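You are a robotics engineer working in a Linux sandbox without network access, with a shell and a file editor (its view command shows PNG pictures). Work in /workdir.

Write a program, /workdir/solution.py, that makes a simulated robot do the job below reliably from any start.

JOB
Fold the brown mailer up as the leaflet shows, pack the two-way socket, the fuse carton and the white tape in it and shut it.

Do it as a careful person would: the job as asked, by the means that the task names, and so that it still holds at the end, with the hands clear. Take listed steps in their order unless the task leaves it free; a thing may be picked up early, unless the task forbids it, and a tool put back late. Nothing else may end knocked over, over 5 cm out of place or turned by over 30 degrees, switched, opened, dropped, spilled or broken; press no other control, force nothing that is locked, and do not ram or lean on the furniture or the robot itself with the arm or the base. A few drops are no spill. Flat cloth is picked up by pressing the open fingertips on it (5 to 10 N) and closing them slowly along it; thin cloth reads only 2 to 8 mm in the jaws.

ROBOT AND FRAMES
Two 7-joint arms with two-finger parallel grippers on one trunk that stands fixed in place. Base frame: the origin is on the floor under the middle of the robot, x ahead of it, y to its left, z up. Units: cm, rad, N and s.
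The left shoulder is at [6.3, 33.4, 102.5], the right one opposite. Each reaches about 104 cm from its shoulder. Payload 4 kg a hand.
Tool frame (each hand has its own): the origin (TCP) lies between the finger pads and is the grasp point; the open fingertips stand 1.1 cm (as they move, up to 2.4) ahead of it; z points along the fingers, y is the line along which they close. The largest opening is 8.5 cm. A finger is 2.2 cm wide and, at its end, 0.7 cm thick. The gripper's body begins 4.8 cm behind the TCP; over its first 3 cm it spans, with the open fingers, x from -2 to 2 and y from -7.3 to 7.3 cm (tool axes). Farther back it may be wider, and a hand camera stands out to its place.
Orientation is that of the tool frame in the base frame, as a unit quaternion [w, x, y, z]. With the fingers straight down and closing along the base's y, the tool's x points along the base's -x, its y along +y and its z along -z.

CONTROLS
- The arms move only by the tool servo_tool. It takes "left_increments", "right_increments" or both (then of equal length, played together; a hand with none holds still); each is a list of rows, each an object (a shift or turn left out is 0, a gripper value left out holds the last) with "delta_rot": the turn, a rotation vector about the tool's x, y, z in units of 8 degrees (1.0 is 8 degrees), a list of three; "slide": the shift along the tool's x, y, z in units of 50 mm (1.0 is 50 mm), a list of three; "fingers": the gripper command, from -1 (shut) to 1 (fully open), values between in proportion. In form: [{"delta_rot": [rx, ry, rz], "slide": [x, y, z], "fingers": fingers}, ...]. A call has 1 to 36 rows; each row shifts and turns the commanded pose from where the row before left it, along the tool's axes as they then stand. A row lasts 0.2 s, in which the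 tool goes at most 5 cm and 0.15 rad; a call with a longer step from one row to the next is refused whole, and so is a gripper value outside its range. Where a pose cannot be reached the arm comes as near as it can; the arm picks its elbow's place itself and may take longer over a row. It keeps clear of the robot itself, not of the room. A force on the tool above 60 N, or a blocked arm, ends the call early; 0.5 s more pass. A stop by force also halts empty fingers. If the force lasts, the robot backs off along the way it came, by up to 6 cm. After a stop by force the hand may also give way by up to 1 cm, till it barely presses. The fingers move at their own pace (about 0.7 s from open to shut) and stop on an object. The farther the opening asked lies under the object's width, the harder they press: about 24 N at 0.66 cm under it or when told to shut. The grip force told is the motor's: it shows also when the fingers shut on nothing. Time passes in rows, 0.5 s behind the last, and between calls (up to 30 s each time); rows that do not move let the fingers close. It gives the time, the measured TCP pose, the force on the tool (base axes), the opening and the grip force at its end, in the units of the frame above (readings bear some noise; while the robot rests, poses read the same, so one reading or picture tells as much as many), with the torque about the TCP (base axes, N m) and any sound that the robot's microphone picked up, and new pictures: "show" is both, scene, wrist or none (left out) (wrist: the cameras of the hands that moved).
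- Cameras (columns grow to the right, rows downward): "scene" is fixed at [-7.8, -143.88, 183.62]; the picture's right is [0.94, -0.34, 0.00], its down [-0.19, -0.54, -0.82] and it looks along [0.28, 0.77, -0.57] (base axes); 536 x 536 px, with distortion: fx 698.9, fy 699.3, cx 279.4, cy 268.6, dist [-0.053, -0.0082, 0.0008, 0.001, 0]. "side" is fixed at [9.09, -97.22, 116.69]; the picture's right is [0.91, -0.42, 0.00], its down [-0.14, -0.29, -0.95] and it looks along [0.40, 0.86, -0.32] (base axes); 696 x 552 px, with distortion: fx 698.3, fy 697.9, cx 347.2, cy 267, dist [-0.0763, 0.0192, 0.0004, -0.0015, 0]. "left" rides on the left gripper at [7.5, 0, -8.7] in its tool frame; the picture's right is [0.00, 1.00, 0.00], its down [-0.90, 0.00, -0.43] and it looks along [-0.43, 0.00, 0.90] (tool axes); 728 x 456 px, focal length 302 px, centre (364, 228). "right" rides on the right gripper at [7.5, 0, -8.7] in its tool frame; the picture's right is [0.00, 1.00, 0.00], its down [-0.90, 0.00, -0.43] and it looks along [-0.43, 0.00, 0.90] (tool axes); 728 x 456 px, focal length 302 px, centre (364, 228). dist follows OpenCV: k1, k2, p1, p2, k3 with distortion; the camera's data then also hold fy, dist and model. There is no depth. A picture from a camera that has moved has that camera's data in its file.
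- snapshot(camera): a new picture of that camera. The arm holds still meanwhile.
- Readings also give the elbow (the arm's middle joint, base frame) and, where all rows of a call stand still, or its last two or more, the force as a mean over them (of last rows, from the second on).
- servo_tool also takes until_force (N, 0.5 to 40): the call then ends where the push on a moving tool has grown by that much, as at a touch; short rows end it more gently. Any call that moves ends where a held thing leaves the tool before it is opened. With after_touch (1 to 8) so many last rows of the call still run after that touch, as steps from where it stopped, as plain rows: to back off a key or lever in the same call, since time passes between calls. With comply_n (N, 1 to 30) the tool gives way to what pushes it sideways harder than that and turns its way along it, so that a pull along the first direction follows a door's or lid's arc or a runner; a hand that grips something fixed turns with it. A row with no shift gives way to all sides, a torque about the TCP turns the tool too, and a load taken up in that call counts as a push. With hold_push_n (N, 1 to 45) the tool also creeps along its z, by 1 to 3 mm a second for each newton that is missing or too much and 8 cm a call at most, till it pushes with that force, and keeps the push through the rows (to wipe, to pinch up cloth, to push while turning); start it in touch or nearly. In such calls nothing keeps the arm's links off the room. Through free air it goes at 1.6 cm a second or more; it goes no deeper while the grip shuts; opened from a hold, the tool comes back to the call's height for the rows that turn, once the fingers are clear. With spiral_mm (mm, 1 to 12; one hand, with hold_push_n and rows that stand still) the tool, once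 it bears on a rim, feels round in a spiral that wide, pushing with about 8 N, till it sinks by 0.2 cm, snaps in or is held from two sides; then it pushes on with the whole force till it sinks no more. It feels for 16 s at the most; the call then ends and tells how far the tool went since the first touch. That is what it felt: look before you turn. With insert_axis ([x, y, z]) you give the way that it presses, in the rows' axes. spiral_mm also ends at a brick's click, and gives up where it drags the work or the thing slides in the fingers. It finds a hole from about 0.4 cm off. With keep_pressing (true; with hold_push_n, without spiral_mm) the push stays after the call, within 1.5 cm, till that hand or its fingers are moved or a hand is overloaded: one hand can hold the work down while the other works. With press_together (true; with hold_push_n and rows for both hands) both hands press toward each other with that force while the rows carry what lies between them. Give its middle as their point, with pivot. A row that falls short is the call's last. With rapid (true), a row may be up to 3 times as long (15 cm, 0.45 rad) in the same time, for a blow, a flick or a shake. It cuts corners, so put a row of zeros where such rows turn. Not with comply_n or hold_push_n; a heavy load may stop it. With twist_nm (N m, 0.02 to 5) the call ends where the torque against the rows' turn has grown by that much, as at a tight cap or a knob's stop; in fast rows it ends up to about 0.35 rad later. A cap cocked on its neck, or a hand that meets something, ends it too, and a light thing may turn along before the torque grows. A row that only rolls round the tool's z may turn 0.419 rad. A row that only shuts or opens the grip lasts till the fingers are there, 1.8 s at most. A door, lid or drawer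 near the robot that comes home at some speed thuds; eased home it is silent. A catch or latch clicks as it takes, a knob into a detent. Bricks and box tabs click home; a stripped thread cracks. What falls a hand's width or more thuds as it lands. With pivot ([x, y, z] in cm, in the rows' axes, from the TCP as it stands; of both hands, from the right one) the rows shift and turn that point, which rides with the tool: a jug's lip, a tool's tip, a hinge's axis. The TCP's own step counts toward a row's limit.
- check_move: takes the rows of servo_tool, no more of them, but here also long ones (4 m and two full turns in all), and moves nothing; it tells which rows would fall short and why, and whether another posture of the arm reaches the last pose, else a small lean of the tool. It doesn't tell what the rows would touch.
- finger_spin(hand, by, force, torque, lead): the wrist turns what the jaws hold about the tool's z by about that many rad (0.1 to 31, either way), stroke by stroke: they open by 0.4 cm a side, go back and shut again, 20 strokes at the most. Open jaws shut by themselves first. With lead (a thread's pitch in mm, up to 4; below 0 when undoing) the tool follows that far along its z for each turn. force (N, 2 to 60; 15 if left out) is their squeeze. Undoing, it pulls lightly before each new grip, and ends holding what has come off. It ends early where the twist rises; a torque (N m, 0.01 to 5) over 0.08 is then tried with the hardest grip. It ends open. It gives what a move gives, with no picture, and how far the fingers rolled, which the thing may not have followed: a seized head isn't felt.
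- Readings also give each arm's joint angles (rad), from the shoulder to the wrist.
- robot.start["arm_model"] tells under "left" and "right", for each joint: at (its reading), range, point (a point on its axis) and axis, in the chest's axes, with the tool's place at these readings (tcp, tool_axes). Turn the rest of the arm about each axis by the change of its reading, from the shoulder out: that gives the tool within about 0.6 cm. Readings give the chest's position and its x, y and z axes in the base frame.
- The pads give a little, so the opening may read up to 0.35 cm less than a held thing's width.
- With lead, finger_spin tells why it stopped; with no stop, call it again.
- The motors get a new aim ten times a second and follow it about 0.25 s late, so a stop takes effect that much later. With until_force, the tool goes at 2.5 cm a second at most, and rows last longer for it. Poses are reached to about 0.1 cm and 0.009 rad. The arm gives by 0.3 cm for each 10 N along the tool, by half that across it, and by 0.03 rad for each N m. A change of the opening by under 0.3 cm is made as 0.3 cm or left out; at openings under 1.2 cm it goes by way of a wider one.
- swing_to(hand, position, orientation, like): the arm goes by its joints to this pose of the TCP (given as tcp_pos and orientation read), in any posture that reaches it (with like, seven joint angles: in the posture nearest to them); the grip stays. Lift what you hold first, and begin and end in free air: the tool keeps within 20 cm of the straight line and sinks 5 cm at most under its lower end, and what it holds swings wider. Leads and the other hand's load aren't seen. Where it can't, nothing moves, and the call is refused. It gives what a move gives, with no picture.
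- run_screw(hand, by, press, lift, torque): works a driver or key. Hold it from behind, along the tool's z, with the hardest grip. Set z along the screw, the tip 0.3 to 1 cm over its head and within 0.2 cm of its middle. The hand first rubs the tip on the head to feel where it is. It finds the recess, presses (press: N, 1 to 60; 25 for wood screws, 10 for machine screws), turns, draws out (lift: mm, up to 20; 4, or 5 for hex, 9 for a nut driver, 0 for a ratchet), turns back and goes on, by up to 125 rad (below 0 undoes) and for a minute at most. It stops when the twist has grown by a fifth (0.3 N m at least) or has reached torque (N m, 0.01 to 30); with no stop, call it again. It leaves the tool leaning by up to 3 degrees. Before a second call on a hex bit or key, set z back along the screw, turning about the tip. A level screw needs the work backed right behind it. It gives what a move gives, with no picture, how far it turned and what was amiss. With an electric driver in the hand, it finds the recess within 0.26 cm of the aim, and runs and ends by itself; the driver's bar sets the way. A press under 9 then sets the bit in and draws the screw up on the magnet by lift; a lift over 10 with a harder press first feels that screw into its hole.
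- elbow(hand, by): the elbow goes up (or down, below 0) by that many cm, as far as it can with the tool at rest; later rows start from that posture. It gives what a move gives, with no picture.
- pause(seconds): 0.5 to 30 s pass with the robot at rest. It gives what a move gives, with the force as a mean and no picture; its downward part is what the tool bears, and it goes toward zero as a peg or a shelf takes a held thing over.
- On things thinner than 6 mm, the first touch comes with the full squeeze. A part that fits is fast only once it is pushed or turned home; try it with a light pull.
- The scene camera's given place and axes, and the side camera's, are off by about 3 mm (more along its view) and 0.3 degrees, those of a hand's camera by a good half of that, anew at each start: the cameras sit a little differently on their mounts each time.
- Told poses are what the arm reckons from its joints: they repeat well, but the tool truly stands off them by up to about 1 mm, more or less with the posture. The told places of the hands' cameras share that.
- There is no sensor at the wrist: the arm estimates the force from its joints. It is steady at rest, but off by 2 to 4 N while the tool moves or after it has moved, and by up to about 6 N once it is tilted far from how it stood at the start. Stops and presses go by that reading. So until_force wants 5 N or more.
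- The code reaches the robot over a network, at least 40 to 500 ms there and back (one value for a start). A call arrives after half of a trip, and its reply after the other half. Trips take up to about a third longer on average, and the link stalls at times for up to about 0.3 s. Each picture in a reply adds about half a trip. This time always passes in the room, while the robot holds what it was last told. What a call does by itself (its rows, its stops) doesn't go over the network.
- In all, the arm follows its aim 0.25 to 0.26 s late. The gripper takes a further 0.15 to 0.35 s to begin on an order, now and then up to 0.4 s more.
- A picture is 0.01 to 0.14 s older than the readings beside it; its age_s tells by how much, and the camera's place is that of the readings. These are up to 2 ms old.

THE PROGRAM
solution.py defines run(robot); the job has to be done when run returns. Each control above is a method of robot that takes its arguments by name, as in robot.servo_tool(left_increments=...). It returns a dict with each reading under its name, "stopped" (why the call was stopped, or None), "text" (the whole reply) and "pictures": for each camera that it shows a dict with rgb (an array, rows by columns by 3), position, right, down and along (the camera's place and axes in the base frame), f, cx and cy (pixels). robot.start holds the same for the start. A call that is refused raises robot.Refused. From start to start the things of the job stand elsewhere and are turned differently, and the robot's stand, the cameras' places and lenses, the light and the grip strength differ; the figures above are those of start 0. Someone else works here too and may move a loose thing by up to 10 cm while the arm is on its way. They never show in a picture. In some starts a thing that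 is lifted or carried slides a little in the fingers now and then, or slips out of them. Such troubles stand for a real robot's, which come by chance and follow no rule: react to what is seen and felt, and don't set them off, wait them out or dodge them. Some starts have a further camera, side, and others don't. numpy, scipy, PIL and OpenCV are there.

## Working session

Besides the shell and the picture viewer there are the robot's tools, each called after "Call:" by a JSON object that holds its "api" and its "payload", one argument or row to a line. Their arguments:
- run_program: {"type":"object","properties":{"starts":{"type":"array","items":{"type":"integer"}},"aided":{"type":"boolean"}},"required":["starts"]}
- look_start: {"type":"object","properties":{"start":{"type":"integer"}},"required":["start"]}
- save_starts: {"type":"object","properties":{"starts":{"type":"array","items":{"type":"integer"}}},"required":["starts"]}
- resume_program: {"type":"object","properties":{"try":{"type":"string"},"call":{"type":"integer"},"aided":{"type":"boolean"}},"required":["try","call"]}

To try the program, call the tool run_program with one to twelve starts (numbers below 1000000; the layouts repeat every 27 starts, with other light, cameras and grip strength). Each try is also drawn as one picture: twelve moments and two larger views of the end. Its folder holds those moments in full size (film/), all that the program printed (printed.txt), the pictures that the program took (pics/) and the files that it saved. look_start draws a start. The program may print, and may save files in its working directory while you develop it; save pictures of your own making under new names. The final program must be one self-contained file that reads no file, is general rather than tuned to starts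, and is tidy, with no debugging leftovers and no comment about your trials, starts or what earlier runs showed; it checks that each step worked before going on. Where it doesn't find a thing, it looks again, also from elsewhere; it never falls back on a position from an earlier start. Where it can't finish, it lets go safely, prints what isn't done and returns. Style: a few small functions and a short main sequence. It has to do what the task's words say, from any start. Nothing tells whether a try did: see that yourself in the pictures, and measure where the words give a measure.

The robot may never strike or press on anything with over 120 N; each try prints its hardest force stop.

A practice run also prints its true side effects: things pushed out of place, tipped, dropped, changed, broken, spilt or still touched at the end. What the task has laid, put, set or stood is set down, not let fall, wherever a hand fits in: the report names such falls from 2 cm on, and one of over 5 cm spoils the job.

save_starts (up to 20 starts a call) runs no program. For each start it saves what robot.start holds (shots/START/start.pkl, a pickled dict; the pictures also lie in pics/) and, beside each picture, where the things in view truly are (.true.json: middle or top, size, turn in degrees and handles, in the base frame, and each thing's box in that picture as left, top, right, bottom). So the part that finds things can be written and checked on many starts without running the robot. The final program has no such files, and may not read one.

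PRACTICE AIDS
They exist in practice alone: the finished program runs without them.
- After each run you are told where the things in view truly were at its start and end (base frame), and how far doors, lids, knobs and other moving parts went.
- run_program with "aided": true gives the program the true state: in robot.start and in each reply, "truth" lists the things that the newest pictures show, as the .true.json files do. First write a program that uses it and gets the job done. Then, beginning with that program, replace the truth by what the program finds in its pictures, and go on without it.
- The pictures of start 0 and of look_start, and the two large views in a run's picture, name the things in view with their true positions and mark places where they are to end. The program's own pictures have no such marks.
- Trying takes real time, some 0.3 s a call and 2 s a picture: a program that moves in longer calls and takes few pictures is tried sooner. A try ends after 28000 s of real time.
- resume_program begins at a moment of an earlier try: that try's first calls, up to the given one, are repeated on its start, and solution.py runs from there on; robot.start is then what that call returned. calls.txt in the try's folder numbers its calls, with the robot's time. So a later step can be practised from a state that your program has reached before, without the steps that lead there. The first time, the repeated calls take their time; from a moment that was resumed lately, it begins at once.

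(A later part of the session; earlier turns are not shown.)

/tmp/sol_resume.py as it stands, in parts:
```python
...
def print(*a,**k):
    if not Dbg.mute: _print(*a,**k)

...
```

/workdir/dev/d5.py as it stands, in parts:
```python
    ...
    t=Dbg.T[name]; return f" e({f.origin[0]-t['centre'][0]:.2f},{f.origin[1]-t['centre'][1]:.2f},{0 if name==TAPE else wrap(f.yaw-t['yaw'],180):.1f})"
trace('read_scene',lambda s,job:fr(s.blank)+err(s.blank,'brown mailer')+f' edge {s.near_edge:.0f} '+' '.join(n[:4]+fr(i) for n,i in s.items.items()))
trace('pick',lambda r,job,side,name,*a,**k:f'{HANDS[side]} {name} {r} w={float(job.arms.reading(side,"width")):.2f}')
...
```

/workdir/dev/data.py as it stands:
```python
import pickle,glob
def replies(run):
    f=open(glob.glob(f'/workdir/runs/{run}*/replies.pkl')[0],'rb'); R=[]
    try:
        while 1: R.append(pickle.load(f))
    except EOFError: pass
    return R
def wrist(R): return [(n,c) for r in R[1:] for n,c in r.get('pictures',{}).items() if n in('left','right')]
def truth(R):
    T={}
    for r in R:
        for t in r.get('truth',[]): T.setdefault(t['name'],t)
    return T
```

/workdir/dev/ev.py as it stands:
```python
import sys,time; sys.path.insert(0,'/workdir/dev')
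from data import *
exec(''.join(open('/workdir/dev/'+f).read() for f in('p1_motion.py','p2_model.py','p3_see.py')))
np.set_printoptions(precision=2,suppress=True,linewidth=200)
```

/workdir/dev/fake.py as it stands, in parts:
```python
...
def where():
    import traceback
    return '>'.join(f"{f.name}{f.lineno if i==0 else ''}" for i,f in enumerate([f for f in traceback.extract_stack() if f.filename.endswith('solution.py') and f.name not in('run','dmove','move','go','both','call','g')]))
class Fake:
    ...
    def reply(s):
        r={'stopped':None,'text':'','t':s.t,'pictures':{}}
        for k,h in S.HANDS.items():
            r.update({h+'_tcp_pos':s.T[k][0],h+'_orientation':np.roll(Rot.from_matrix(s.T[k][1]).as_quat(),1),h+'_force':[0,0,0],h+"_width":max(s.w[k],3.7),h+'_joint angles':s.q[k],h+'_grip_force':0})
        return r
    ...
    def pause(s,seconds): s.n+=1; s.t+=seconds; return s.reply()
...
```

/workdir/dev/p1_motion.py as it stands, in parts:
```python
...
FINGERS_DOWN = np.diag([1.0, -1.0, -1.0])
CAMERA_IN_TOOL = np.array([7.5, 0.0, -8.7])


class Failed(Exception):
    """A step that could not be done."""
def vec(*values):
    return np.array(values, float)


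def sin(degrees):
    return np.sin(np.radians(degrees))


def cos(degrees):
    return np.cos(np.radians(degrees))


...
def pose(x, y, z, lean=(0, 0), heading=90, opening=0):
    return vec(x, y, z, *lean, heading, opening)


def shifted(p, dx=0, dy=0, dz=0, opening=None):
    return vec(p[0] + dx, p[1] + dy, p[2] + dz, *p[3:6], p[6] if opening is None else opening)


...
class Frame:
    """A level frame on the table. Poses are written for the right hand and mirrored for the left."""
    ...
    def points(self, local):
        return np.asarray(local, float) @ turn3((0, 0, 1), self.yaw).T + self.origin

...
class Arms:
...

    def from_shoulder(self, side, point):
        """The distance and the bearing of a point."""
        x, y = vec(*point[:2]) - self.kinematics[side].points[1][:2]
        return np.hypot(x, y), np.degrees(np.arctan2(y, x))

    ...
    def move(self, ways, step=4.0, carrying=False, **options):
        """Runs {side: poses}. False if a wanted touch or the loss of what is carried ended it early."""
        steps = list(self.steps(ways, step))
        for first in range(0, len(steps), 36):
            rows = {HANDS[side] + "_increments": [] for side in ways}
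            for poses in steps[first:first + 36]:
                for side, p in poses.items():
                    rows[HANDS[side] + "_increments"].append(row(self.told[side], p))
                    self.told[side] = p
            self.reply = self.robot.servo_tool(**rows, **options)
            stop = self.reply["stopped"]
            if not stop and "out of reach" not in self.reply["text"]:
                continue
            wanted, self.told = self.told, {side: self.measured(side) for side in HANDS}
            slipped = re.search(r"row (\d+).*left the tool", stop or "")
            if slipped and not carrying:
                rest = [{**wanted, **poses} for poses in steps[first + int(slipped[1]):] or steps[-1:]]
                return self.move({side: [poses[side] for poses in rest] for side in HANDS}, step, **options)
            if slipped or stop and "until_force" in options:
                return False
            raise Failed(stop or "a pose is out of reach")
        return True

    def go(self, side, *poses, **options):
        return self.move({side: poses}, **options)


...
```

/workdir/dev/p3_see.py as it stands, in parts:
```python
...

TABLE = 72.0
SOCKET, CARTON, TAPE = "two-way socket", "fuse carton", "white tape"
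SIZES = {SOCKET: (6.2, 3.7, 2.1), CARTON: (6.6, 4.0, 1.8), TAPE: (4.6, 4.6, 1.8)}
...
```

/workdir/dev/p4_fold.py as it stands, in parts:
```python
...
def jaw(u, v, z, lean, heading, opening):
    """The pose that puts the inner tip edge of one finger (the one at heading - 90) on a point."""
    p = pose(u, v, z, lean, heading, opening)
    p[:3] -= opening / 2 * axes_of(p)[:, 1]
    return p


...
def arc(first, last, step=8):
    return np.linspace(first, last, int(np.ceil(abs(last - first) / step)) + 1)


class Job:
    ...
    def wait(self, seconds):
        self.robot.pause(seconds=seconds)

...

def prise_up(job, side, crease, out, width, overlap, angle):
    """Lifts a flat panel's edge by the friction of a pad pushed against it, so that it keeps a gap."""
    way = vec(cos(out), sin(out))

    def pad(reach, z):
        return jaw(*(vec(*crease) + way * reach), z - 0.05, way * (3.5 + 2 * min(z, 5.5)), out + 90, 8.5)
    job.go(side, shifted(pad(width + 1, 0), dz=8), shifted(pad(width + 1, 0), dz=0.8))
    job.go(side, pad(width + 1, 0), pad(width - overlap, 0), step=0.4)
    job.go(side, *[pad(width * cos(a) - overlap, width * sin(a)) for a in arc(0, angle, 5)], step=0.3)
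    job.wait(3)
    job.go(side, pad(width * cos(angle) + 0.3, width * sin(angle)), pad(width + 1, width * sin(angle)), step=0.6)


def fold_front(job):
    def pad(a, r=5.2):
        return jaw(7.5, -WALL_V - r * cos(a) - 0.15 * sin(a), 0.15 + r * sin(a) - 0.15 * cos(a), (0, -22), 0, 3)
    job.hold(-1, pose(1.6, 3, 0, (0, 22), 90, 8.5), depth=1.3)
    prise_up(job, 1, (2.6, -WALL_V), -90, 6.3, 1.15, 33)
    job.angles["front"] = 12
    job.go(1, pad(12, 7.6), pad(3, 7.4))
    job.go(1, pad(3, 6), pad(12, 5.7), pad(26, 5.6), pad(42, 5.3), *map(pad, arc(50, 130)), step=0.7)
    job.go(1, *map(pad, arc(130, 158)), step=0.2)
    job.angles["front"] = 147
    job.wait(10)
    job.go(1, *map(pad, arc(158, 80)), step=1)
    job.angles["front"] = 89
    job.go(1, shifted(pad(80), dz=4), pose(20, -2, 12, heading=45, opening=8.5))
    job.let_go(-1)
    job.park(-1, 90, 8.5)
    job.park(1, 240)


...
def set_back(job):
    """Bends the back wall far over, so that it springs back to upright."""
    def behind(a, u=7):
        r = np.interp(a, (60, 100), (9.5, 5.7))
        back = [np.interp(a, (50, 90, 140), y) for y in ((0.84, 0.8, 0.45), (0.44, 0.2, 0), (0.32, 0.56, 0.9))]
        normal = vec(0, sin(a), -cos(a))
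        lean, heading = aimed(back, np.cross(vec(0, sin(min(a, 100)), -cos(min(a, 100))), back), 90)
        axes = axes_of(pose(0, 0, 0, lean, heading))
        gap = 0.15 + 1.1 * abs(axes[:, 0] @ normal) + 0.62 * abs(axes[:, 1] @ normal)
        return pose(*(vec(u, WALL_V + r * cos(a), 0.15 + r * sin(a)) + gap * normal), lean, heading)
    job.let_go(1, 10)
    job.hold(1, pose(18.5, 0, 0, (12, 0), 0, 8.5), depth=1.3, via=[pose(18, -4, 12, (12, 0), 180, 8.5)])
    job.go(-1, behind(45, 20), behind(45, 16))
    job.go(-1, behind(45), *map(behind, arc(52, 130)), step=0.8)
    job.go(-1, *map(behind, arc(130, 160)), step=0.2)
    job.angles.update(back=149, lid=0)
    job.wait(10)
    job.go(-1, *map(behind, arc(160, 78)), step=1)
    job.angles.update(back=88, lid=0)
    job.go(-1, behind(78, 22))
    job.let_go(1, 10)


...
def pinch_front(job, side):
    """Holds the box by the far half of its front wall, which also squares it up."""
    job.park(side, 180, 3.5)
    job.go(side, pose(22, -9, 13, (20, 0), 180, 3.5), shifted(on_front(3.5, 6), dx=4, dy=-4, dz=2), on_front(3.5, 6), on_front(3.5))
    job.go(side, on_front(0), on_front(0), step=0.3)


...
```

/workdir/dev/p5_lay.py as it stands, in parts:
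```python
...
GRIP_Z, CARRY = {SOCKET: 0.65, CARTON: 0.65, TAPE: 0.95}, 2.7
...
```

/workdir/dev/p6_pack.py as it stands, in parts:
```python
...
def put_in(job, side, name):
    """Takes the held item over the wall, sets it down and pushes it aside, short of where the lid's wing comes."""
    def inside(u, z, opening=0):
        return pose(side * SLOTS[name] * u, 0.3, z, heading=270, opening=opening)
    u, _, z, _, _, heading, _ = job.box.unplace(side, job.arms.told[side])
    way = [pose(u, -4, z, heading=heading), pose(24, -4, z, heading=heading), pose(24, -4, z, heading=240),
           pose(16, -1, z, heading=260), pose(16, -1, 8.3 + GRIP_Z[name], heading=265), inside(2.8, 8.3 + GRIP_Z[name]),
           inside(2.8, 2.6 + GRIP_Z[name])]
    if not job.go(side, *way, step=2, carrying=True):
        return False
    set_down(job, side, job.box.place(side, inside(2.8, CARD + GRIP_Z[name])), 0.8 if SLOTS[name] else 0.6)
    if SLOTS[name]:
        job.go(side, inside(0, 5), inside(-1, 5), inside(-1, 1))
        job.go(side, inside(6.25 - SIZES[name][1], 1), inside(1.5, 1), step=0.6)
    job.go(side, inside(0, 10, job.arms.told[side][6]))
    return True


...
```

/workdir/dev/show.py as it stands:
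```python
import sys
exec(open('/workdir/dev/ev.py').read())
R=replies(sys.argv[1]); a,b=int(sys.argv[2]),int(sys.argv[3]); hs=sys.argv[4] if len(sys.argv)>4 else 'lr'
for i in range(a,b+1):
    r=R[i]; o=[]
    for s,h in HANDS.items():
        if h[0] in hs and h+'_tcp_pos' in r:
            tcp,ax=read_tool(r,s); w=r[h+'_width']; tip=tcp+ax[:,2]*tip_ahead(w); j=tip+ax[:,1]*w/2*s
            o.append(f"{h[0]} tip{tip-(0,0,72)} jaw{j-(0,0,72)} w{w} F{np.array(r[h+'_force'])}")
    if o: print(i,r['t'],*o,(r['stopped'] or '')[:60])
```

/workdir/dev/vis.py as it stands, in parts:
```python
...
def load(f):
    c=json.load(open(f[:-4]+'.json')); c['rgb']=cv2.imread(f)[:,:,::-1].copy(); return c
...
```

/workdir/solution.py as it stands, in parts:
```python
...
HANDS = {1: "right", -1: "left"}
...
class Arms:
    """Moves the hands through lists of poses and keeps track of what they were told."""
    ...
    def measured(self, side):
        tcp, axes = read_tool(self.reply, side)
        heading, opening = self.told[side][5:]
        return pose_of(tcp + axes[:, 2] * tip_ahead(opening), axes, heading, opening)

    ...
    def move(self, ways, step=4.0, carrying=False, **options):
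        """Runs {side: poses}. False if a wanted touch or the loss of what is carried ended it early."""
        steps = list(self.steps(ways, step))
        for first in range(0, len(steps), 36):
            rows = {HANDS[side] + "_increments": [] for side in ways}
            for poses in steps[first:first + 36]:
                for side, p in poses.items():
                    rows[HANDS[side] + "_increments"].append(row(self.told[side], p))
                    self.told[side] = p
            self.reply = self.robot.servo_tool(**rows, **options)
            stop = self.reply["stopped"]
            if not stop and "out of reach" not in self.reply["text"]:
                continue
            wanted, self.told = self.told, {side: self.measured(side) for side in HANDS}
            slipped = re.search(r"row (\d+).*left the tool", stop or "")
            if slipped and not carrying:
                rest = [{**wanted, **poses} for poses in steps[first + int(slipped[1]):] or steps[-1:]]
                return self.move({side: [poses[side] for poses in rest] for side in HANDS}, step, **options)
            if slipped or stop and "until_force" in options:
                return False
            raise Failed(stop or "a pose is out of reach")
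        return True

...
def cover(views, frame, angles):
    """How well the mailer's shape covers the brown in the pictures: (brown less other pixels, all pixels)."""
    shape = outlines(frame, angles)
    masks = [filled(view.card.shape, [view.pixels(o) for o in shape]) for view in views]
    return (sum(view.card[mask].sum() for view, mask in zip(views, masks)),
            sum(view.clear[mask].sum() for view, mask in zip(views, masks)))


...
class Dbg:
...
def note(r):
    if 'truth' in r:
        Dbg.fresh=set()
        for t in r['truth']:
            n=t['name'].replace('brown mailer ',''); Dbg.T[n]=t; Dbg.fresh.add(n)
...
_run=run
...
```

```bash
cd /workdir; python3 - <<'E'
exec(open('dev/ev.py').read())
for run in ('048_start4','048_start0','045_start1'):
    R=replies(run); print(run)
    for n in ('front wall','right inner wall'):
        print(n,[(i,t['now']) for i,r in enumerate(R) for t in r.get('truth',[]) if t['name']=='brown mailer '+n and i>40][:22])
E
python3 dev/show.py 048_start4 186 200 lr | cut -c1-200; python3 dev/show.py 045_start1 113 122 lr| cut -c1-200
```

```text
048_start4
front wall [(46, 0.0), (56, 0.0), (57, 0.0), (58, 0.0), (59, 0.0), (60, -0.0), (61, 32.0), (62, 32.5), (63, 13.5), (64, 13.4), (65, 13.9), (66, 13.9), (67, 13.9), (68, 13.9), (69, 13.9), (70, 13.9), (71, 13.9), (72, 13.9), (94, 13.9), (95, 13.9), (96, 13.9), (97, 13.9)]
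right inner wall [(41, 0.0), (42, 0.0), (43, 0.0), (44, 0.0), (45, 0.0), (46, 0.0), (47, 0.0), (48, 0.0), (49, 0.0), (50, 0.0), (51, 0.0), (52, 0.0), (53, 0.0), (54, 0.0), (55, 0.0), (56, 0.0), (57, 0.0), (58, 0.0), (65, -0.0), (66, -0.0), (67, -0.0), (69, -0.0)]
048_start0
front wall [(51, 0.0), (52, 0.0), (53, 0.0), (54, 0.0), (57, 0.0), (66, 0.0), (76, 0.0), (77, 0.0), (78, 0.0), (79, 0.0), (80, -0.0), (81, 31.7), (82, 32.4), (83, 13.4), (84, 13.4), (85, 124.9), (86, 147.7), (87, 151.8), (88, 90.4), (89, 90.4), (90, 90.3), (91, 90.3)]
right inner wall [(41, -0.0), (42, -0.0), (43, -0.0), (50, -0.0), (51, -0.0), (52, -0.0), (53, -0.0), (54, -0.0), (55, -0.0), (56, -0.0), (57, -0.0), (58, -0.0), (59, -0.0), (60, -0.0), (61, -0.0), (62, -0.0), (63, -0.0), (64, -0.0), (65, -0.0), (66, -0.0), (67, -0.0), (68, -0.0)]
045_start1
front wall [(44, 88.8), (45, 88.8), (46, 88.8), (47, 88.8), (48, 88.8), (49, 88.8), (50, 88.8), (51, 88.8), (52, 88.8), (53, 88.8), (68, 78.2), (69, 78.2), (70, 78.2), (71, 78.2), (72, 78.2), (73, 78.3), (74, 78.3), (75, 78.3), (76, 78.3), (77, 80.9), (78, 80.3), (79, 79.7)]
right inner wall [(54, -0.0), (55, -0.0), (56, 0.5), (57, 0.5), (58, 0.6), (59, 0.9), (60, 0.8), (61, 0.8), (62, 0.8), (63, 0.8), (64, 0.7), (65, 0.7), (66, 0.7), (67, 0.7), (71, 0.7), (72, 0.7), (73, 0.7), (74, 0.7), (75, 0.7), (76, 0.7), (77, 0.7), (78, 0.7)]
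186 579.6 r tip[ 43.69 -17.82   0.53] jaw[ 43.66 -22.06   0.28] w8.51 F[-3.5 -0.6  1. ] l tip[43.71  3.17  0.26] jaw[43.71  3.17  0.26] w0.0 F[ 0.5  1.  20.1] 
187 587.0 r tip[ 43.67 -15.12   6.74] jaw[ 43.64 -19.25   5.7 ] w8.51 F[-1.2  0.1 -1.2] l tip[43.72  3.17  0.25] jaw[43.72  3.17  0.25] w0.0 F[ 0.2  1.3 20.9] 
188 590.9 r tip[ 43.69 -15.07   6.64] jaw[ 43.66 -19.19   5.59] w8.51 F[-1.9  0.7 -1.2] l tip[43.72  3.18  0.26] jaw[43.72  3.18  0.26] w0.0 F[ 0.5  1.  20.3] 
189 593.3 r tip[ 43.58 -19.73   6.65] jaw[ 43.55 -23.85   5.6 ] w8.51 F[-0.6  1.  -1.5] l tip[43.72  3.17  0.26] jaw[43.72  3.17  0.26] w0.0 F[ 1.   2.  20.1] 
190 596.4 r tip[ 41.41 -26.91  12.24] jaw[ 41.41 -26.91  12.24] w0.0 F[-1.   0.5 -1.7] l tip[43.73  3.17  0.26] jaw[43.73  3.17  0.26] w0.0 F[ 1.1  1.9 20.1] 
191 598.0 r tip[ 41.41 -26.91  12.28] jaw[ 41.41 -26.91  12.28] w0.0 F[-0.5  0.7 -0.5] l tip[43.73  3.16  0.25] jaw[43.73  3.16  0.25] w0.0 F[ 0.9  1.9 20.9] 
192 600.4 r tip[ 43.66 -23.94   1.26] jaw[ 43.66 -23.94   1.26] w0.0 F[-0.7  0.4 -1.9] l tip[43.73  3.17  0.26] jaw[43.73  3.17  0.26] w0.0 F[ 0.7  2.  20.7] 
193 606.8 r tip[ 43.1  -10.14   9.54] jaw[43.67 -7.85 10.86] w5.41 F[-1.9  0.  -2.8] l tip[43.73  3.17  0.26] jaw[43.73  3.17  0.26] w0.0 F[ 1.   1.9 20.2] 
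194 613.2 r tip[43.75 -8.6   3.56] jaw[43.76 -7.24  3.57] w2.72 F[-2.1 -0.1 -2.2] l tip[43.74  3.17  0.26] jaw[43.74  3.17  0.26] w0.0 F[ 0.9  1.8 20.1] 
195 616.3 r tip[44.22 -9.32  3.42] jaw[44.22 -9.    3.42] w0.64 F[-2.8  1.5 -1.2] l tip[43.74  3.17  0.26] jaw[43.74  3.17  0.26] w0.0 F[ 0.9  2.  20.3] 
196 618.0 r tip[44.36 -9.39  3.42] jaw[44.36 -9.07  3.43] w0.64 F[-2.   0.5 -1.3] l tip[43.71  3.14 10.47] jaw[43.71  3.14 10.47] w0.0 F[2.3 1.4 0.7] 
197 621.3 r tip[44.34 -9.36  3.42] jaw[44.34 -9.04  3.43] w0.64 F[-1.6  0.6 -0.3] l tip[47.34 -9.7   8.32] jaw[47.34 -9.7   8.32] w0.0 F[2.1 1.5 0.8] 
198 626.3 r tip[44.47 -9.42  2.77] jaw[44.47 -9.1   2.78] w0.64 F[-2.7  1.3 -1.5] l tip[47.34 -9.74  6.  ] jaw[47.34 -9.74  6.  ] w0.0 F[-0.4  0.1  4.6] 
199 631.1 r tip[44.47 -9.41  2.77] jaw[44.47 -9.09  2.78] w0.64 F[-2.6  1.1 -1.4] l tip[47.35 -9.27  5.87] jaw[47.35 -9.27  5.87] w0.0 F[0.5 1.1 1.9] 
200 633.9 r tip[44.47 -9.41  2.77] jaw[44.47 -9.09  2.78] w0.64 F[-2.3  1.1 -1.2] l tip[47.33 -9.27  5.88] jaw[47.33 -9.27  5.88] w0.0 F[0.7 1.1 2. ] 
113 435.8 r tip[ 41.01 -26.95  11.93] jaw[ 41.   -31.21  11.9 ] w8.51 F[ 1.  -1.8  1.5] l tip[43.17  3.16  0.24] jaw[43.17  3.16  0.24] w0.0 F[-0.8  0.  24.1] 
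114 437.7 r tip[ 43.24 -19.67   0.9 ] jaw[ 43.23 -23.91   0.65] w8.51 F[0.8 0.9 1.4] l tip[43.17  3.16  0.24] jaw[43.17  3.16  0.24] w0.0 F[-0.9 -0.1 24.1] 
115 440.1 r tip[ 43.3  -18.66   0.21] jaw[ 43.27 -22.94   0.03] w8.57 F[  1.6 -16.3   2.5] l tip[43.13  3.44  0.22] jaw[43.13  3.44  0.22] w0.0 F[-0.4  4.1 24.6] 
116 447.8 r tip[ 43.26 -15.47   6.62] jaw[ 43.23 -19.65   5.64] w8.57 F[-3.3 -8.7  9.6] l tip[43.14  3.48  0.22] jaw[43.14  3.48  0.22] w0.0 F[-0.1  4.3 24.6] 
117 451.7 r tip[ 43.27 -15.44   6.64] jaw[ 43.23 -19.61   5.66] w8.57 F[-3.  -8.   9.3] l tip[43.14  3.48  0.22] jaw[43.14  3.48  0.22] w0.0 F[ 0.   4.3 24.6] 
118 454.3 r tip[ 43.26 -19.77   6.27] jaw[ 43.26 -23.89   5.22] w8.51 F[0.6 0.3 1.2] l tip[43.14  3.48  0.22] jaw[43.14  3.48  0.22] w0.0 F[-0.3  4.4 25.3] 
119 458.4 r tip[ 41.08 -26.96  12.01] jaw[ 41.08 -26.96  12.01] w0.0 F[ 0.1 -0.8  0.9] l tip[43.14  3.47  0.21] jaw[43.14  3.47  0.21] w0.0 F[-0.2  4.2 24.8] 
120 460.9 r tip[ 43.25 -23.93   0.86] jaw[ 43.25 -23.93   0.86] w0.0 F[-0.2 -1.   4.6] l tip[43.14  3.46  0.22] jaw[43.14  3.46  0.22] w0.0 F[-0.2  4.2 24.5] 
121 467.4 r tip[ 42.75 -10.19   9.34] jaw[43.32 -7.92 10.65] w5.36 F[ 2.4 -2.6  2.6] l tip[43.14  3.45  0.22] jaw[43.14  3.45  0.22] w0.0 F[-0.1  4.  24.5] 
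122 474.0 r tip[43.35 -8.45  3.33] jaw[43.35 -7.15  3.34] w2.6 F[1.6 0.7 4.5] l tip[43.15  3.44  0.22] jaw[43.15  3.44  0.22] w0.0 F[-0.1  3.8 24.7] 
```

```bash
cd /workdir; cp solution.py /tmp/s048.py; cat > dev/offline.py <<'E'
"""offline replay of a run: python3 dev/offline.py RUN SOL  -> /tmp/log_RUN.pkl with (n, where, told, measured, force)"""
import sys,pickle,glob,importlib.util,traceback,numpy as np,os
sys.path.insert(0,'/workdir/dev'); from data import replies
os.chdir('/tmp')
sp=importlib.util.spec_from_file_location('S',sys.argv[2]); S=importlib.util.module_from_spec(sp); sp.loader.exec_module(S)
R=replies(sys.argv[1]); LOG=[]; A=[]
_i=S.Arms.__init__
def init(s,r): _i(s,r); A.append(s)
S.Arms.__init__=init
class Rb:
    class Refused(Exception): pass
    start=R[0]; n=0
    def __getattr__(s,name):
        def call(**k):
            s.n+=1
            if s.n>=len(R): raise SystemExit
            r=R[s.n]; S.note(r); S.Dbg.n=s.n
            if 'refused' in r: raise s.Refused()
            if name in('servo_tool','pause'):
                a=A[0]; old=a.reply; a.reply=r
                w='>'.join(f"{f.name}{f.lineno if i==0 else ''}" for i,f in enumerate([f for f in traceback.extract_stack() if f.filename==sys.argv[2] and f.name not in('run','dmove','move','go','both','call','g')]))
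                LOG.append((s.n,w,{k:v.copy() for k,v in a.told.items()},{k:a.measured(k) for k in a.told},r,[h for h in S.HANDS if S.HANDS[h]+'_increments' in k])); a.reply=old
            return r
        return call
S.Dbg.mute=True
try: S._run(Rb())
except SystemExit: pass
for l in LOG: l[4].pop('pictures',None)
pickle.dump(LOG,open(f'/tmp/log_{sys.argv[1]}.pkl','wb'))
E
python3 dev/offline.py 048_start4 /tmp/s048.py & python3 dev/offline.py 048_start0 /tmp/s048.py; wait; python3 - <<'E'
import pickle,numpy as np
np.set_printoptions(precision=2,suppress=True,linewidth=200)
for run in ('048_start4','048_start0'):
    L=pickle.load(open(f'/tmp/log_{run}.pkl','rb')); print(run)
    for side,h in ((1,'right'),(-1,'left')):
        print(h,' '.join(f"{n}:({e[0]:.2f},{e[1]:.2f},{e[2]:.2f})".replace('0.','.') for n,w,t,m,r,mv in L for e in [m[side]-t[side]] if side in mv and w.endswith('look') and abs(t[side][2]-92)<0.1))
L=pickle.load(open('/tmp/log_048_start4.pkl','rb'))
for n,w,t,m,r,mv in L:
    if 1 in mv and 78<n<192: print(n,w,(m[1]-t[1])[:6],np.array(r['right_force']).round())
E
```

```text
048_start4
right 51:(.03,-.01,-.04) 80:(.02,.01,.09) 120:(.11,.04,.13) 144:(.04,-.02,.12) 177:(-.01,.03,.22) 217:(.00,.02,.15) 253:(-.02,-.00,.30)
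left 51:(.02,.02,-.05) 80:(-.01,-.05,.07) 120:(-.01,-.10,.09) 144:(-.03,-.06,.13) 177:(.00,.02,.14) 217:(-.12,-.03,.33) 253:(.08,-.05,.43)
048_start0
right 71:(.06,.08,-.10) 100:(.07,.14,-.01) 140:(.02,.00,-.03) 164:(.02,.07,.13) 197:(.04,.00,.21) 232:(.11,.11,.22) 268:(.10,.14,.40)
left 71:(-.09,.05,-.04) 100:(-.13,.01,.02) 140:(-.17,.07,.03) 164:(-.23,.04,.06) 197:(-.22,.05,.07) 232:(-.15,.07,.30) 268:(-.17,.10,.42)
80 measure1161>look [ 0.02  0.01  0.09 -0.08 -0.24  0.32] [-0.  0. -1.]
83 park512 [ 0.01  0.05  0.03  0.16 -0.04  0.26] [-1.  0. -1.]
84 park516 [ 0.05  0.05  0.07 -0.28 -0.16  0.09] [-2.  1. -2.]
85 raise_back565>hold [ 0.11  0.09  0.06  0.11 -0.01 -0.11] [-1.  1. -1.]
86 raise_back565>hold [ 0.03  0.14  1.25  0.11 -0.01 -0.23] [-8. -4. 17.]
87 raise_back565>hold [ 0.52  0.37  1.25 -0.47 -0.36 -0.23] [-0.  2. 14.]
93 raise_back568>let_go [ 0.02 -0.01  0.04  0.11 -0.01 -0.23] [-1.  0. -3.]
94 raise_back569>hold [-0.02  0.09  0.07  0.02 -0.02  0.12] [-1.  1. -1.]
95 raise_back569>hold [ 0.07  0.08  1.   -0.21  0.1   0.12] [-6. -2. 18.]
96 raise_back569>hold [ 0.46  0.2   1.02 -0.44 -0.02  0.12] [ 2.  1. 16.]
103 set_back590>let_go [ 0.02  0.    0.09  0.02 -0.02  0.12] [-1.  0. -2.]
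104 set_back591>hold [ 0.04  0.08  0.06 -0.1   0.03 -0.24] [-3.  0. -1.]
105 set_back591>hold [ 0.05 -0.06  0.05  0.23 -0.09 -0.08] [-2.  0. -2.]
106 set_back591>hold [ 0.11  0.02  1.19  0.23 -0.09 -0.08] [-5. -2. 24.]
107 set_back591>hold [ 0.35  0.12  1.2  -0.1  -0.1  -0.16] [-0.  2. 22.]
114 set_back600>let_go [ 0.04  0.03  0.12 -0.09 -0.09 -0.08] [-1.  1. -1.]
115 measure1161>look>park [ 0.03  0.04  0.15 -0.2  -0.11  0.1 ] [-1.  1. -0.]
117 measure1161>look [ 0.1   0.05  0.2  -0.27 -0.15 -0.16] [-2.  0. -2.]
120 measure1161>look [ 0.11  0.04  0.13 -0.08 -0.08 -0.08] [-2.  2. -1.]
123 fold_ears648>park [ 0.09  0.07  0.06  0.16 -0.04 -0.1 ] [-1.  1. -2.]
124 fold_ears648>park [ 0.04  0.06  0.11  0.23  0.11 -0.23] [-1.  1. -1.]
128 fold_ears652 [ 0.03  0.03  0.11 -0.22 -0.34 -0.4 ] [-2.  0. -3.]
129 fold_ears653 [-0.02  0.03  0.14 -0.01 -0.01  0.05] [-2.  1. -2.]
131 fold_ears656 [ 0.02 -0.01  0.08 -0.44  0.04 -0.15] [-2.  1. -1.]
132 fold_ears658 [-0.03  0.    0.03 -0.51  0.06 -0.28] [-2. -0. -4.]
133 fold_ears652 [-0.01  0.05  0.07 -0.03  0.07 -0.27] [-2.  0. -2.]
134 fold_ears653 [ 0.08  0.03  0.1  -0.22  0.07 -0.4 ] [-1. -1. -3.]
136 fold_ears656 [ 0.09  0.01  0.01 -0.22  0.07 -0.4 ] [-2.  0. -3.]
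137 fold_ears658 [ 0.07 -0.08  0.06 -0.22  0.23 -0.4 ] [-1.  1. -2.]
139 measure1161>look>park [ 0.03  0.06  0.08 -0.04 -0.16 -0.16] [-1.  1. -1.]
141 measure1161>look [ 0.08 -0.03  0.2  -0.28  0.18 -0.25] [-0.  1. -2.]
144 measure1161>look [ 0.04 -0.02  0.12 -0.08 -0.08 -0.16] [-1.  2. -2.]
145 fold_ears647>park [ 0.04  0.03  0.11 -0.06  0.1  -0.25] [-1.  0. -1.]
146 fold_ears647>park [-0.01 -0.02  0.18 -0.11  0.03 -0.27] [-1.  1. -1.]
149 fold_ears649>hold [ 0.07  0.11  0.21  0.23 -0.   -0.46] [-1.  1. -2.]
150 fold_ears649>hold [ 0.13 -0.    0.93  0.    0.11 -0.46] [-4. -2. 15.]
151 fold_ears649>hold [ 0.4   0.1   0.93 -0.23  0.   -0.57] [-2. -1. 14.]
171 fold_ears662>let_go [ 0.1  -0.01  0.16 -0.34 -0.11 -0.11] [-1.  1. -1.]
172 measure1161>look>park [ 0.07 -0.01  0.18 -0.14 -0.08 -0.27] [-1. -0. -0.]
174 measure1161>look [ 0.07  0.03  0.3  -0.09  0.02 -0.08] [-1.  0. -2.]
177 measure1161>look [-0.01  0.03  0.22 -0.   -0.32 -0.4 ] [-2.  1. -1.]
178 fold_side689>park [ 0.05  0.06  0.25 -0.26 -0.02 -0.1 ] [-0.  1. -1.]
179 fold_side689>park [ 0.03  0.03  0.23 -0.12 -0.23 -0.57] [-2.  0. -1.]
185 fold_side692>prise_up [ 0.11  0.05  0.23  0.1  -0.05 -0.46] [-2.  1. -2.]
186 fold_side692>prise_up [ 0.09 -0.01  0.32 -0.01  0.18 -0.34] [-4. -1.  1.]
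187 fold_side692>prise_up [ 0.07 -0.03  0.4  -0.06  0.06 -0.46] [-1.  0. -1.]
189 fold_side692>prise_up [-0.02  0.1   0.31  0.07 -0.06 -0.35] [-1.  1. -2.]
190 fold_side694>park [ 0.01  0.09  0.24 -0.14 -0.21  0.1 ] [-1.  0. -2.]
191 fold_side694>park [ 0.01  0.09  0.28 -0.08 -0.24 -0.4 ] [-0.  1. -0.]
```

```bash
cd /workdir; python3 - <<'E'
exec(open('dev/ev.py').read())
seen=set()
for d in sorted(glob.glob('runs/0*/replies.pkl')):
    run=d.split('/')[1]; R=replies(run)
    for i,r in enumerate(R):
        if 'left the tool' in (r.get('stopped') or ''):
            h='right' if 'right' in r['stopped'] else 'left'; k=(run[4:],i,r['t'])
            if k in seen: continue
            seen.add(k); print(run,i,r['t'],r['stopped'][:32],np.round(r[h+'_tcp_pos'],1),'from',np.round(R[i-1].get(h+'_tcp_pos',0),1),R[i-1].get('t'),R[i-1].get(h+'_width'),[l for l in r['text'].split('\n') if 'heard' in l])
E
ls runs/048_start0/pics | tail -30 | grep png
```

```text
023_start1 31 140.8 stopped in row 12 (right hand):  [42.   7.  78.2] from [43.   7.  78.3] 137.1 1.01 []
026_start1 70 266.4 stopped in row 4 (left hand): th [44.4 12.  79.7] from [44.4 12.  74.5] 264.8 4.08 []
026_start1 86 338.0 stopped in row 3 (right hand): t [44.3  7.9 78.9] from [44.3  7.8 74.5] 336.4 4.12 []
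029_start1 6 38.9 stopped in row 10 (right hand):  [ 40.6 -16.2  74.9] from [ 40.6 -16.3  85.9] 34.8 6.0 []
031_start1 4 28.4 stopped in row 3 (right hand): t [ 59.8 -17.7  76.4] from [ 58.1 -16.6  76.1] 26.9 2.89 []
031_start1 123 457.6 stopped in row 1 (right hand): t [43.2 -8.6 77.7] from [43.3 -8.5 77.8] 456.2 3.19 []
040_start1 213 772.9 stopped in row 25 (left hand): t [52.2 11.2 79.9] from [52.4 11.1 80. ] 766.6 6.08 []
040_start1 232 855.2 stopped in row 2 (right hand): t [ 52.8 -12.7  80.5] from [ 52.6 -12.6  80.2] 853.3 6.55 []
043_start1 248 895.0 stopped in row 15 (left hand): t [51.2  0.9 85.6] from [51.4  0.8 86.3] 890.0 5.28 []
044_start1 248 895.2 stopped in row 17 (left hand): t [51.5  0.9 84.7] from [51.2  0.8 85.4] 890.1 6.88 []
045_start1 250 894.4 stopped in row 1 (left hand): th [51.6  0.8 84.7] from 0 None None []
048_start0 296 875.6 stopped in row 28 (right hand):  [51.8  0.8 83.8] from [ 46.8 -23.9  78.2] 869.3 4.0 []
377_right.png
378_left.png
380_right.png
381_left.png
386_right.png
391_right.png
392_left.png
394_right.png
395_left.png
400_right.png
404_right.png
405_left.png
407_right.png
408_left.png
410_scene.png
```

```bash
cd /workdir; python3 - <<'E'
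s=open('dev/p1_motion.py').read()
s=s.replace('''            if not stop and "out of reach" not in self.reply["text"]:
                continue
''','''            if not stop and "out of reach" not in self.reply["text"]:
                for side in ways:
                    if self.told[side][2] > FREE_AIR:
                        self.told[side][:3] += 0.4 * self.lag(side)
                continue
''')
s=s.replace('''    def from_shoulder(''','''    def lag(self, side):
        """How far the hand is from where it was told to be."""
        return (self.measured(side) - self.told[side])[:3]

    def from_shoulder(''')
s=s.replace('''CAMERA_IN_TOOL = np.array([7.5, 0.0, -8.7])
''','''TABLE, FREE_AIR = 72.0, 80.5
''')
open('dev/p1_motion.py','w').write(s)
s=open('dev/p3_see.py').read()
s=s.replace("TABLE = 72.0\n","")
open('dev/p3_see.py','w').write(s)
s=open('dev/p4_fold.py').read()
old=s[s.index('def prise_up'):s.index('def fold_front')]
s=s.replace(old,'''def prise_up(job, side, crease, out, width, overlap, angle):
    """Lifts a flat panel's edge by the friction of a pad pushed against it, so that it keeps a gap."""
    way = vec(cos(out), sin(out))

    def pad(reach, z):
        return jaw(*(vec(*crease) + way * reach), z - 0.05, way * (3.5 + 2 * min(z, 5.5)), out + 90, 8.5)
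    outward = job.box.points((side * way[0], way[1], 0)) - job.box.origin
    for more in (0, 0.25, 0.5):
        job.go(side, shifted(pad(width + 1.2, 0), dz=8), shifted(pad(width + 1.2, 0), dz=0.8))
        job.go(side, *[shifted(pad(reach, 0), dz=-0.2) for reach in (width + 1.2, width - overlap - more)], step=0.4)
        edge = job.arms.lag(side) @ outward - overlap - more
        job.go(side, *[pad(width * cos(a) - overlap - more, width * sin(a)) for a in arc(0, angle, 5)], step=0.3)
        job.wait(3)
        borne = job.arms.lag(side) @ outward
        job.go(side, pad(width * cos(angle) + 0.3, width * sin(angle)), pad(width + 1.2, width * sin(angle)), step=0.6)
        print('prise', f'{edge:.2f} {borne:.2f}')
        if borne > 0.2:
            job.box = Frame(*(job.box.origin + edge * outward), job.box.yaw)
            return
    raise Failed("a panel could not be lifted")


''')
s=s.replace("pad(12, 5.7), pad(26, 5.6)","pad(12, 5.6), pad(26, 5.5)")
s=s.replace("        self.robot.pause(seconds=seconds)","        self.arms.reply = self.robot.pause(seconds=seconds)")
open('dev/p4_fold.py','w').write(s)
s=open('dev/p6_pack.py').read()
old=s[s.index('    way = [pose(u, -4'):s.index('    if not job.go(side, *way')]
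s=s.replace(old,'''    low, high = [shifted(inside(2.8, height), dy=-11.8) for height in (z, 8.3 + GRIP_Z[name])]
    way = [pose(u, -5, z, heading=heading), pose(24, -5, z, heading=heading), pose(24, -5, z, heading=240),
           pose(15, -11.5, z, heading=255), low, high, inside(2.8, high[2]), inside(2.8, 2.6 + GRIP_Z[name])]
''')
open('dev/p6_pack.py','w').write(s)
E
sed -i 's/    job.angles.update(back=88, lid=0)/    job.angles.update(back=88, lid=0)/' dev/p4_fold.py; dev/all; (FROM=215 TO=270 X=44 dev/dry 0 2>&1 | cut -c1-170 | tail -70 )
```

```text
FAILED a panel could not be lifted
time 98.29999999999998 calls 33
```

```bash
cd /workdir; cat >> dev/d5.py <<'E'
    import inspect
    exec(inspect.getsource(prise_up).replace('borne > 0.2','True').replace('edge * outward','0'),globals())
E
dev/all; (FROM=215 TO=275 X=44 dev/dry 0 2>&1 | cut -c1-170 | tail -70 )
```

```text
#224:pack1073>put_in>set_down r/rtop:0.6(coup-) r/rinner:0.6(coup-) 
#243:pack1073>put_in>set_down r/ltop:0.6(coup+) r/linner:0.6(coup+) 
time 1015.7999999999995 calls 339
```

Call:
{"api": "run_program", "payload": {
  "starts": [0,4],
  "aided": true
}}

```text
start 0: the program ran to its end; ended at 660 s after 221 calls; force stops 0; side effects: order box is still touched; picture: runs/049_start0/film.png
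truly, at the start (base frame, cm): brown mailer middle [31.0, -16.2, 72.1], turned -93.0 degrees; two-way socket middle [53.8, -25.4, 73.3], turned -116.0 degrees; brown mailer inside top [31.4, -16.2, 72.3], turned -93.0 degrees; fuse carton middle [64.7, -31.6, 72.9], turned 77.0 degrees; white tape middle [44.8, 14.1, 72.9], turned -154.0 degrees; brown mailer left inner wall middle [32.2, 3.7, 72.2], turned to -0.0 degrees (shut 90.0, open 0.0); brown mailer left wall top middle [32.0, 0.3, 72.2], turned to -0.0 degrees (shut 90.0, open 0.0); brown mailer left back ear middle [40.4, -4.7, 72.2], turned to 0.0 degrees (shut 90.0, open 0.0); brown mailer left outer wall middle [31.8, -3.2, 72.2], turned to -0.0 degrees (shut 90.0, open 0.0); brown mailer left lid wing middle [49.1, -6.2, 72.1], turned to 0.0 degrees (shut 90.0, open 0.0); brown mailer right lid wing middle [47.9, -28.2, 72.1], turned to 0.0 degrees (shut 90.0, open 0.0); brown mailer left front ear middle [23.1, -3.7, 72.2], turned to -0.0 degrees (shut 90.0, open 0.0); brown mailer back wall middle [39.8, -16.7, 72.1], turned to -0.0 degrees (shut 90.0, open 0.0); brown mailer right back ear middle [39.0, -28.6, 72.1], turned to 0.0 degrees (shut 90.0, open 0.0); brown mailer right inner wall middle [29.9, -36.1, 72.2], turned to -0.0 degrees (shut 90.0, open 0.0); brown mailer lid middle [48.5, -17.2, 72.1], turned to -0.0 degrees (shut 90.0, open 0.0)
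truly, at the end (base frame, cm): brown mailer middle [38.0, 0.1, 72.1], turned -90.0 degrees; two-way socket middle [55.2, -33.9, 73.0], turned -116.0 degrees; brown mailer inside top [38.4, 0.1, 72.3], turned -90.0 degrees; fuse carton middle [64.7, -31.6, 72.9], turned 77.0 degrees; white tape middle [46.7, 29.5, 72.9], turned -154.0 degrees; brown mailer front wall middle [32.3, 0.1, 75.3], turned to 89.6 degrees (shut 90.0, open 0.0); brown mailer right inner wall middle [38.0, -19.5, 73.5], turned to 26.4 degrees (shut 90.0, open 0.0); brown mailer left front ear middle [34.8, 9.7, 75.2], turned to 86.5 degrees (shut 90.0, open 0.0); brown mailer back wall middle [43.8, 0.1, 75.3], turned to 87.8 degrees (shut 90.0, open 0.0); brown mailer left back ear middle [41.2, 9.7, 75.3], turned to 86.8 degrees (shut 90.0, open 0.0); brown mailer right wall top middle [38.0, -16.4, 72.2], turned to 0.4 degrees (shut 90.0, open 0.0); brown mailer left outer wall middle [38.0, 13.1, 72.2], turned to 0.1 degrees (shut 90.0, open 0.0); brown mailer right outer wall middle [38.0, -12.9, 72.1], turned to 0.0 degrees (shut 90.0, open 0.0); brown mailer right front ear middle [34.8, -9.5, 75.2], turned to 88.8 degrees (shut 90.0, open 0.0); brown mailer right back ear middle [41.3, -9.6, 75.3], turned to 85.8 degrees (shut 90.0, open 0.0); brown mailer lid middle [45.3, 0.1, 83.8], turned to -12.5 degrees (shut 90.0, open 0.0)
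truly, parts that move: brown mailer left inner wall turns from 90 (shut) to 0 (open) degrees: -0 at the start, -0 to -0 on the way, -0 at the end; brown mailer left wall top turns from 90 (shut) to 0 (open) degrees: -0 at the start, -0 to -0 on the way, -0 at the end; brown mailer left back ear turns from 90 (shut) to 0 (open) degrees: 0 at the start, -51.1 to 147.3 on the way, 86.8 at the end; brown mailer left outer wall turns from 90 (shut) to 0 (open) degrees: -0 at the start, -0 to 0.1 on the way, 0.1 at the end; brown mailer left lid wing turns from 90 (shut) to 0 (open) degrees: 0 at the start, -21.3 to 34.1 on the way, -4.4 at the end; brown mailer right lid wing turns from 90 (shut) to 0 (open) degrees: 0 at the start, 0 to 0.2 on the way, 0.2 at the end; brown mailer left front ear turns from 90 (shut) to 0 (open) degrees: -0 at the start, -40 to 145.7 on the way, 86.5 at the end; brown mailer back wall turns from 90 (shut) to 0 (open) degrees: -0 at the start, -0 to 154 on the way, 87.8 at the end
#10 read_scene (30.7,-16.3,-94) e(-0.30,-0.10,-0.6) edge 21 two-(53.8,-25.5,244) fuse(64.8,-31.8,78) whit(44.4,14.2,-10)
#10 find_spot 1 [ 55. -34.]
#17 pick right two-way socket True w=3.67
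#30 read_scene (30.8,-16.5,-93) e(-0.25,-0.30,0.2) edge 21 two-(55.3,-34.0,244) fuse(64.8,-31.8,78) whit(44.4,14.2,-10)
#30 find_spot -1 [46. 30.]
#37 pick left white tape True w=4.72
#50 read_scene (30.8,-16.4,-93) e(-0.20,-0.25,0.2) edge 21 two-(55.3,-33.9,244) fuse(64.8,-31.8,78) whit(46.4,29.6,-10)
#57 slide_blank (30.8,-16.4,-93)(38.0,-0.0,-90)(38.0,-0.0,-90)
#65 read_scene (37.6,-0.2,-90) e(-0.20,-0.25,-0.4) edge 21 two-(55.3,-33.9,244) fuse(64.8,-31.8,78) whit(46.4,29.6,-10)
#71 LOOK flat fit  e(-0.20,-0.40,-0.8) box  e(0.20,-0.00,0.0) 0.94 M(0.0,0.0) y0 
prise -0.10 0.80
#101 LOOK front fit  e(-0.20,-0.30,-0.6) box  e(-0.10,0.10,-1.0) 0.94 M(0.1,0.2) y1 fw=89 lfe=-20 rfe=-20
prise 0.01 0.56
#141 LOOK back fit  e(-0.70,-0.29,-0.6) box  e(0.10,0.21,-1.0) 0.86 M(0.2,-0.1) y1 lbe=-26 lfe=-20 lwing=14 rbe=-26 rfe=-20
#165 LOOK rears fit  e(-0.00,-0.29,-0.2) box  e(0.10,0.21,-1.0) 0.95 M(0.2,-0.1) y1 lfe=-20 lwing=14 rbe=86 rfe=89
#198 LOOK lears fit  e(-0.15,-0.19,-0.6) box  e(0.10,0.21,-1.0) 0.89 M(0.2,-0.1) y1 lfe=87 lwing=-4 rbe=86 rfe=89
prise -0.12 0.07
prise -0.97 0.02
prise -1.00 0.07
FAILED a panel could not be lifted
snap M(-0.1,-0.1) y0 bw=88 fw=90 lbe=87 lfe=86 lid=-12 rbe=86 rfe=89 riw=26
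t 659.4

start 4: the program ran to its end; ended at 633 s after 200 calls; force stops 0; side effects: order box is still touched; picture: runs/049_start4/film.png
truly, at the start (base frame, cm): brown mailer middle [53.9, -11.9, 72.1], turned -102.0 degrees; two-way socket middle [47.8, -39.9, 73.0], turned 170.0 degrees; brown mailer inside top [54.3, -12.0, 72.3], turned -102.0 degrees; fuse carton middle [62.6, -35.1, 72.9], turned -49.0 degrees; white tape middle [63.3, 23.0, 72.9], turned 0.0 degrees; brown mailer left inner wall middle [58.2, 7.6, 72.1], turned to 0.0 degrees (shut 90.0, open 0.0); brown mailer left wall top middle [57.4, 4.2, 72.1], turned to 0.0 degrees (shut 90.0, open 0.0); brown mailer left outer wall middle [56.7, 0.8, 72.1], turned to -0.0 degrees (shut 90.0, open 0.0); brown mailer left front ear middle [48.0, 1.7, 72.1], turned to -0.0 degrees (shut 90.0, open 0.0); brown mailer left back ear middle [64.9, -2.0, 72.1], turned to 0.0 degrees (shut 90.0, open 0.0); brown mailer right inner wall middle [49.7, -31.3, 72.1], turned to 0.0 degrees (shut 90.0, open 0.0); brown mailer right wall top middle [50.4, -28.0, 72.1], turned to 0.0 degrees (shut 90.0, open 0.0); brown mailer right outer wall middle [51.1, -24.6, 72.1], turned to -0.0 degrees (shut 90.0, open 0.0); brown mailer front wall middle [45.3, -10.0, 72.1], turned to 0.0 degrees (shut 90.0, open 0.0); brown mailer right back ear middle [59.8, -25.5, 72.1], turned to 0.0 degrees (shut 90.0, open 0.0); brown mailer right front ear middle [42.9, -21.8, 72.1], turned to -0.0 degrees (shut 90.0, open 0.0)
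truly, at the end (base frame, cm): brown mailer middle [44.9, 0.6, 72.1], turned -89.0 degrees; two-way socket middle [47.8, -39.9, 73.0], turned 170.0 degrees; brown mailer inside top [45.3, 0.6, 72.3], turned -89.0 degrees; fuse carton middle [62.6, -35.1, 72.9], turned -49.0 degrees; white tape middle [53.7, 29.6, 72.9], turned 0.0 degrees; brown mailer front wall middle [39.2, 0.5, 75.3], turned to 89.9 degrees (shut 90.0, open 0.0); brown mailer right inner wall middle [45.2, -19.0, 73.6], turned to 26.4 degrees (shut 90.0, open 0.0); brown mailer back wall middle [50.7, 0.7, 75.3], turned to 86.8 degrees (shut 90.0, open 0.0); brown mailer left front ear middle [41.5, 10.2, 75.2], turned to 85.3 degrees (shut 90.0, open 0.0); brown mailer left back ear middle [48.0, 10.2, 75.3], turned to 86.9 degrees (shut 90.0, open 0.0); brown mailer right wall top middle [45.2, -15.9, 72.2], turned to 0.4 degrees (shut 90.0, open 0.0); brown mailer left outer wall middle [44.6, 13.6, 72.2], turned to 0.2 degrees (shut 90.0, open 0.0); brown mailer right outer wall middle [45.1, -12.4, 72.1], turned to 0.0 degrees (shut 90.0, open 0.0); brown mailer right front ear middle [41.9, -9.0, 75.2], turned to 90.5 degrees (shut 90.0, open 0.0); brown mailer lid middle [52.3, 0.7, 83.7], turned to -11.7 degrees (shut 90.0, open 0.0); brown mailer right back ear middle [48.4, -9.0, 75.3], turned to 86.3 degrees (shut 90.0, open 0.0)
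truly, parts that move: brown mailer left inner wall turns from 90 (shut) to 0 (open) degrees: 0 at the start, 0 to 0 on the way, -0 at the end; brown mailer left wall top turns from 90 (shut) to 0 (open) degrees: 0 at the start, 0 to 0 on the way, -0 at the end; brown mailer left outer wall turns from 90 (shut) to 0 (open) degrees: -0 at the start, -0 to 0.5 on the way, 0.2 at the end; brown mailer left front ear turns from 90 (shut) to 0 (open) degrees: -0 at the start, -42.2 to 144.9 on the way, 85.3 at the end; brown mailer left back ear turns from 90 (shut) to 0 (open) degrees: 0 at the start, -43.8 to 147.5 on the way, 86.9 at the end; brown mailer right inner wall turns from 90 (shut) to 0 (open) degrees: 0 at the start, 0 to 52.6 on the way, 26.4 at the end; brown mailer right wall top turns from 90 (shut) to 0 (open) degrees: 0 at the start, -0.7 to 11 on the way, 0.4 at the end; brown mailer right outer wall turns from 90 (shut) to 0 (open) degrees: -0 at the start, -0.1 to 9.3 on the way, 0 at the end
#10 read_scene (53.9,-12.0,-102) e(0.05,-0.15,-0.4) edge 36 two-(47.9,-40.0,350) fuse(62.7,-35.2,310) whit(63.3,23.1,-10)
#10 find_spot -1 [54. 30.]
#17 pick left white tape True w=4.67
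#30 read_scene (53.9,-12.0,-102) e(0.00,-0.10,-0.4) edge 36 two-(47.9,-40.0,350) fuse(62.8,-35.2,310) whit(53.7,29.7,-10)
#37 slide_blank (53.9,-12.0,-102)(44.4,-0.0,-90)(44.4,-0.0,-90)
#45 read_scene (44.5,0.0,-90) e(0.00,-0.10,-0.4) edge 36 two-(47.9,-40.0,350) fuse(62.8,-35.2,310) whit(53.7,29.7,-10)
#51 LOOK flat fit  e(-0.15,-0.25,-0.2) box  e(-0.10,-0.10,0.0) 0.97 M(0.0,0.0) y0 
prise -0.36 0.51
#80 LOOK front fit  e(-0.14,-0.25,-0.6) box  e(-0.14,-0.10,-1.0) 0.97 M(-0.1,0.5) y1 fw=90 lfe=-21 rfe=-21
prise 0.08 0.57
#120 LOOK back fit  e(-0.34,-0.32,-0.6) box  e(0.16,0.08,-1.0) 0.92 M(-0.0,-0.2) y1 lbe=-22 lfe=-21 lwing=15 rbe=-22 rfe=-21
#144 LOOK rears fit  e(-0.04,-0.17,0.0) box  e(-0.04,0.08,-2.0) 0.97 M(0.1,0.0) y2 lbe=-21 lfe=-21 lwing=15 rfe=91
#177 LOOK lears fit  e(-0.19,-0.27,0.4) box  e(-0.04,0.08,-1.0) 0.95 M(0.1,0.0) y1 lbe=87 lfe=86 lwing=-5 rfe=91
prise 0.01 0.18
prise -0.95 0.04
prise -1.04 0.02
FAILED a panel could not be lifted
snap M(-0.5,0.1) y1 bw=87 fw=90 lbe=87 lfe=85 lid=-12 rbe=86 rfe=90 riw=26
t 632.3
```

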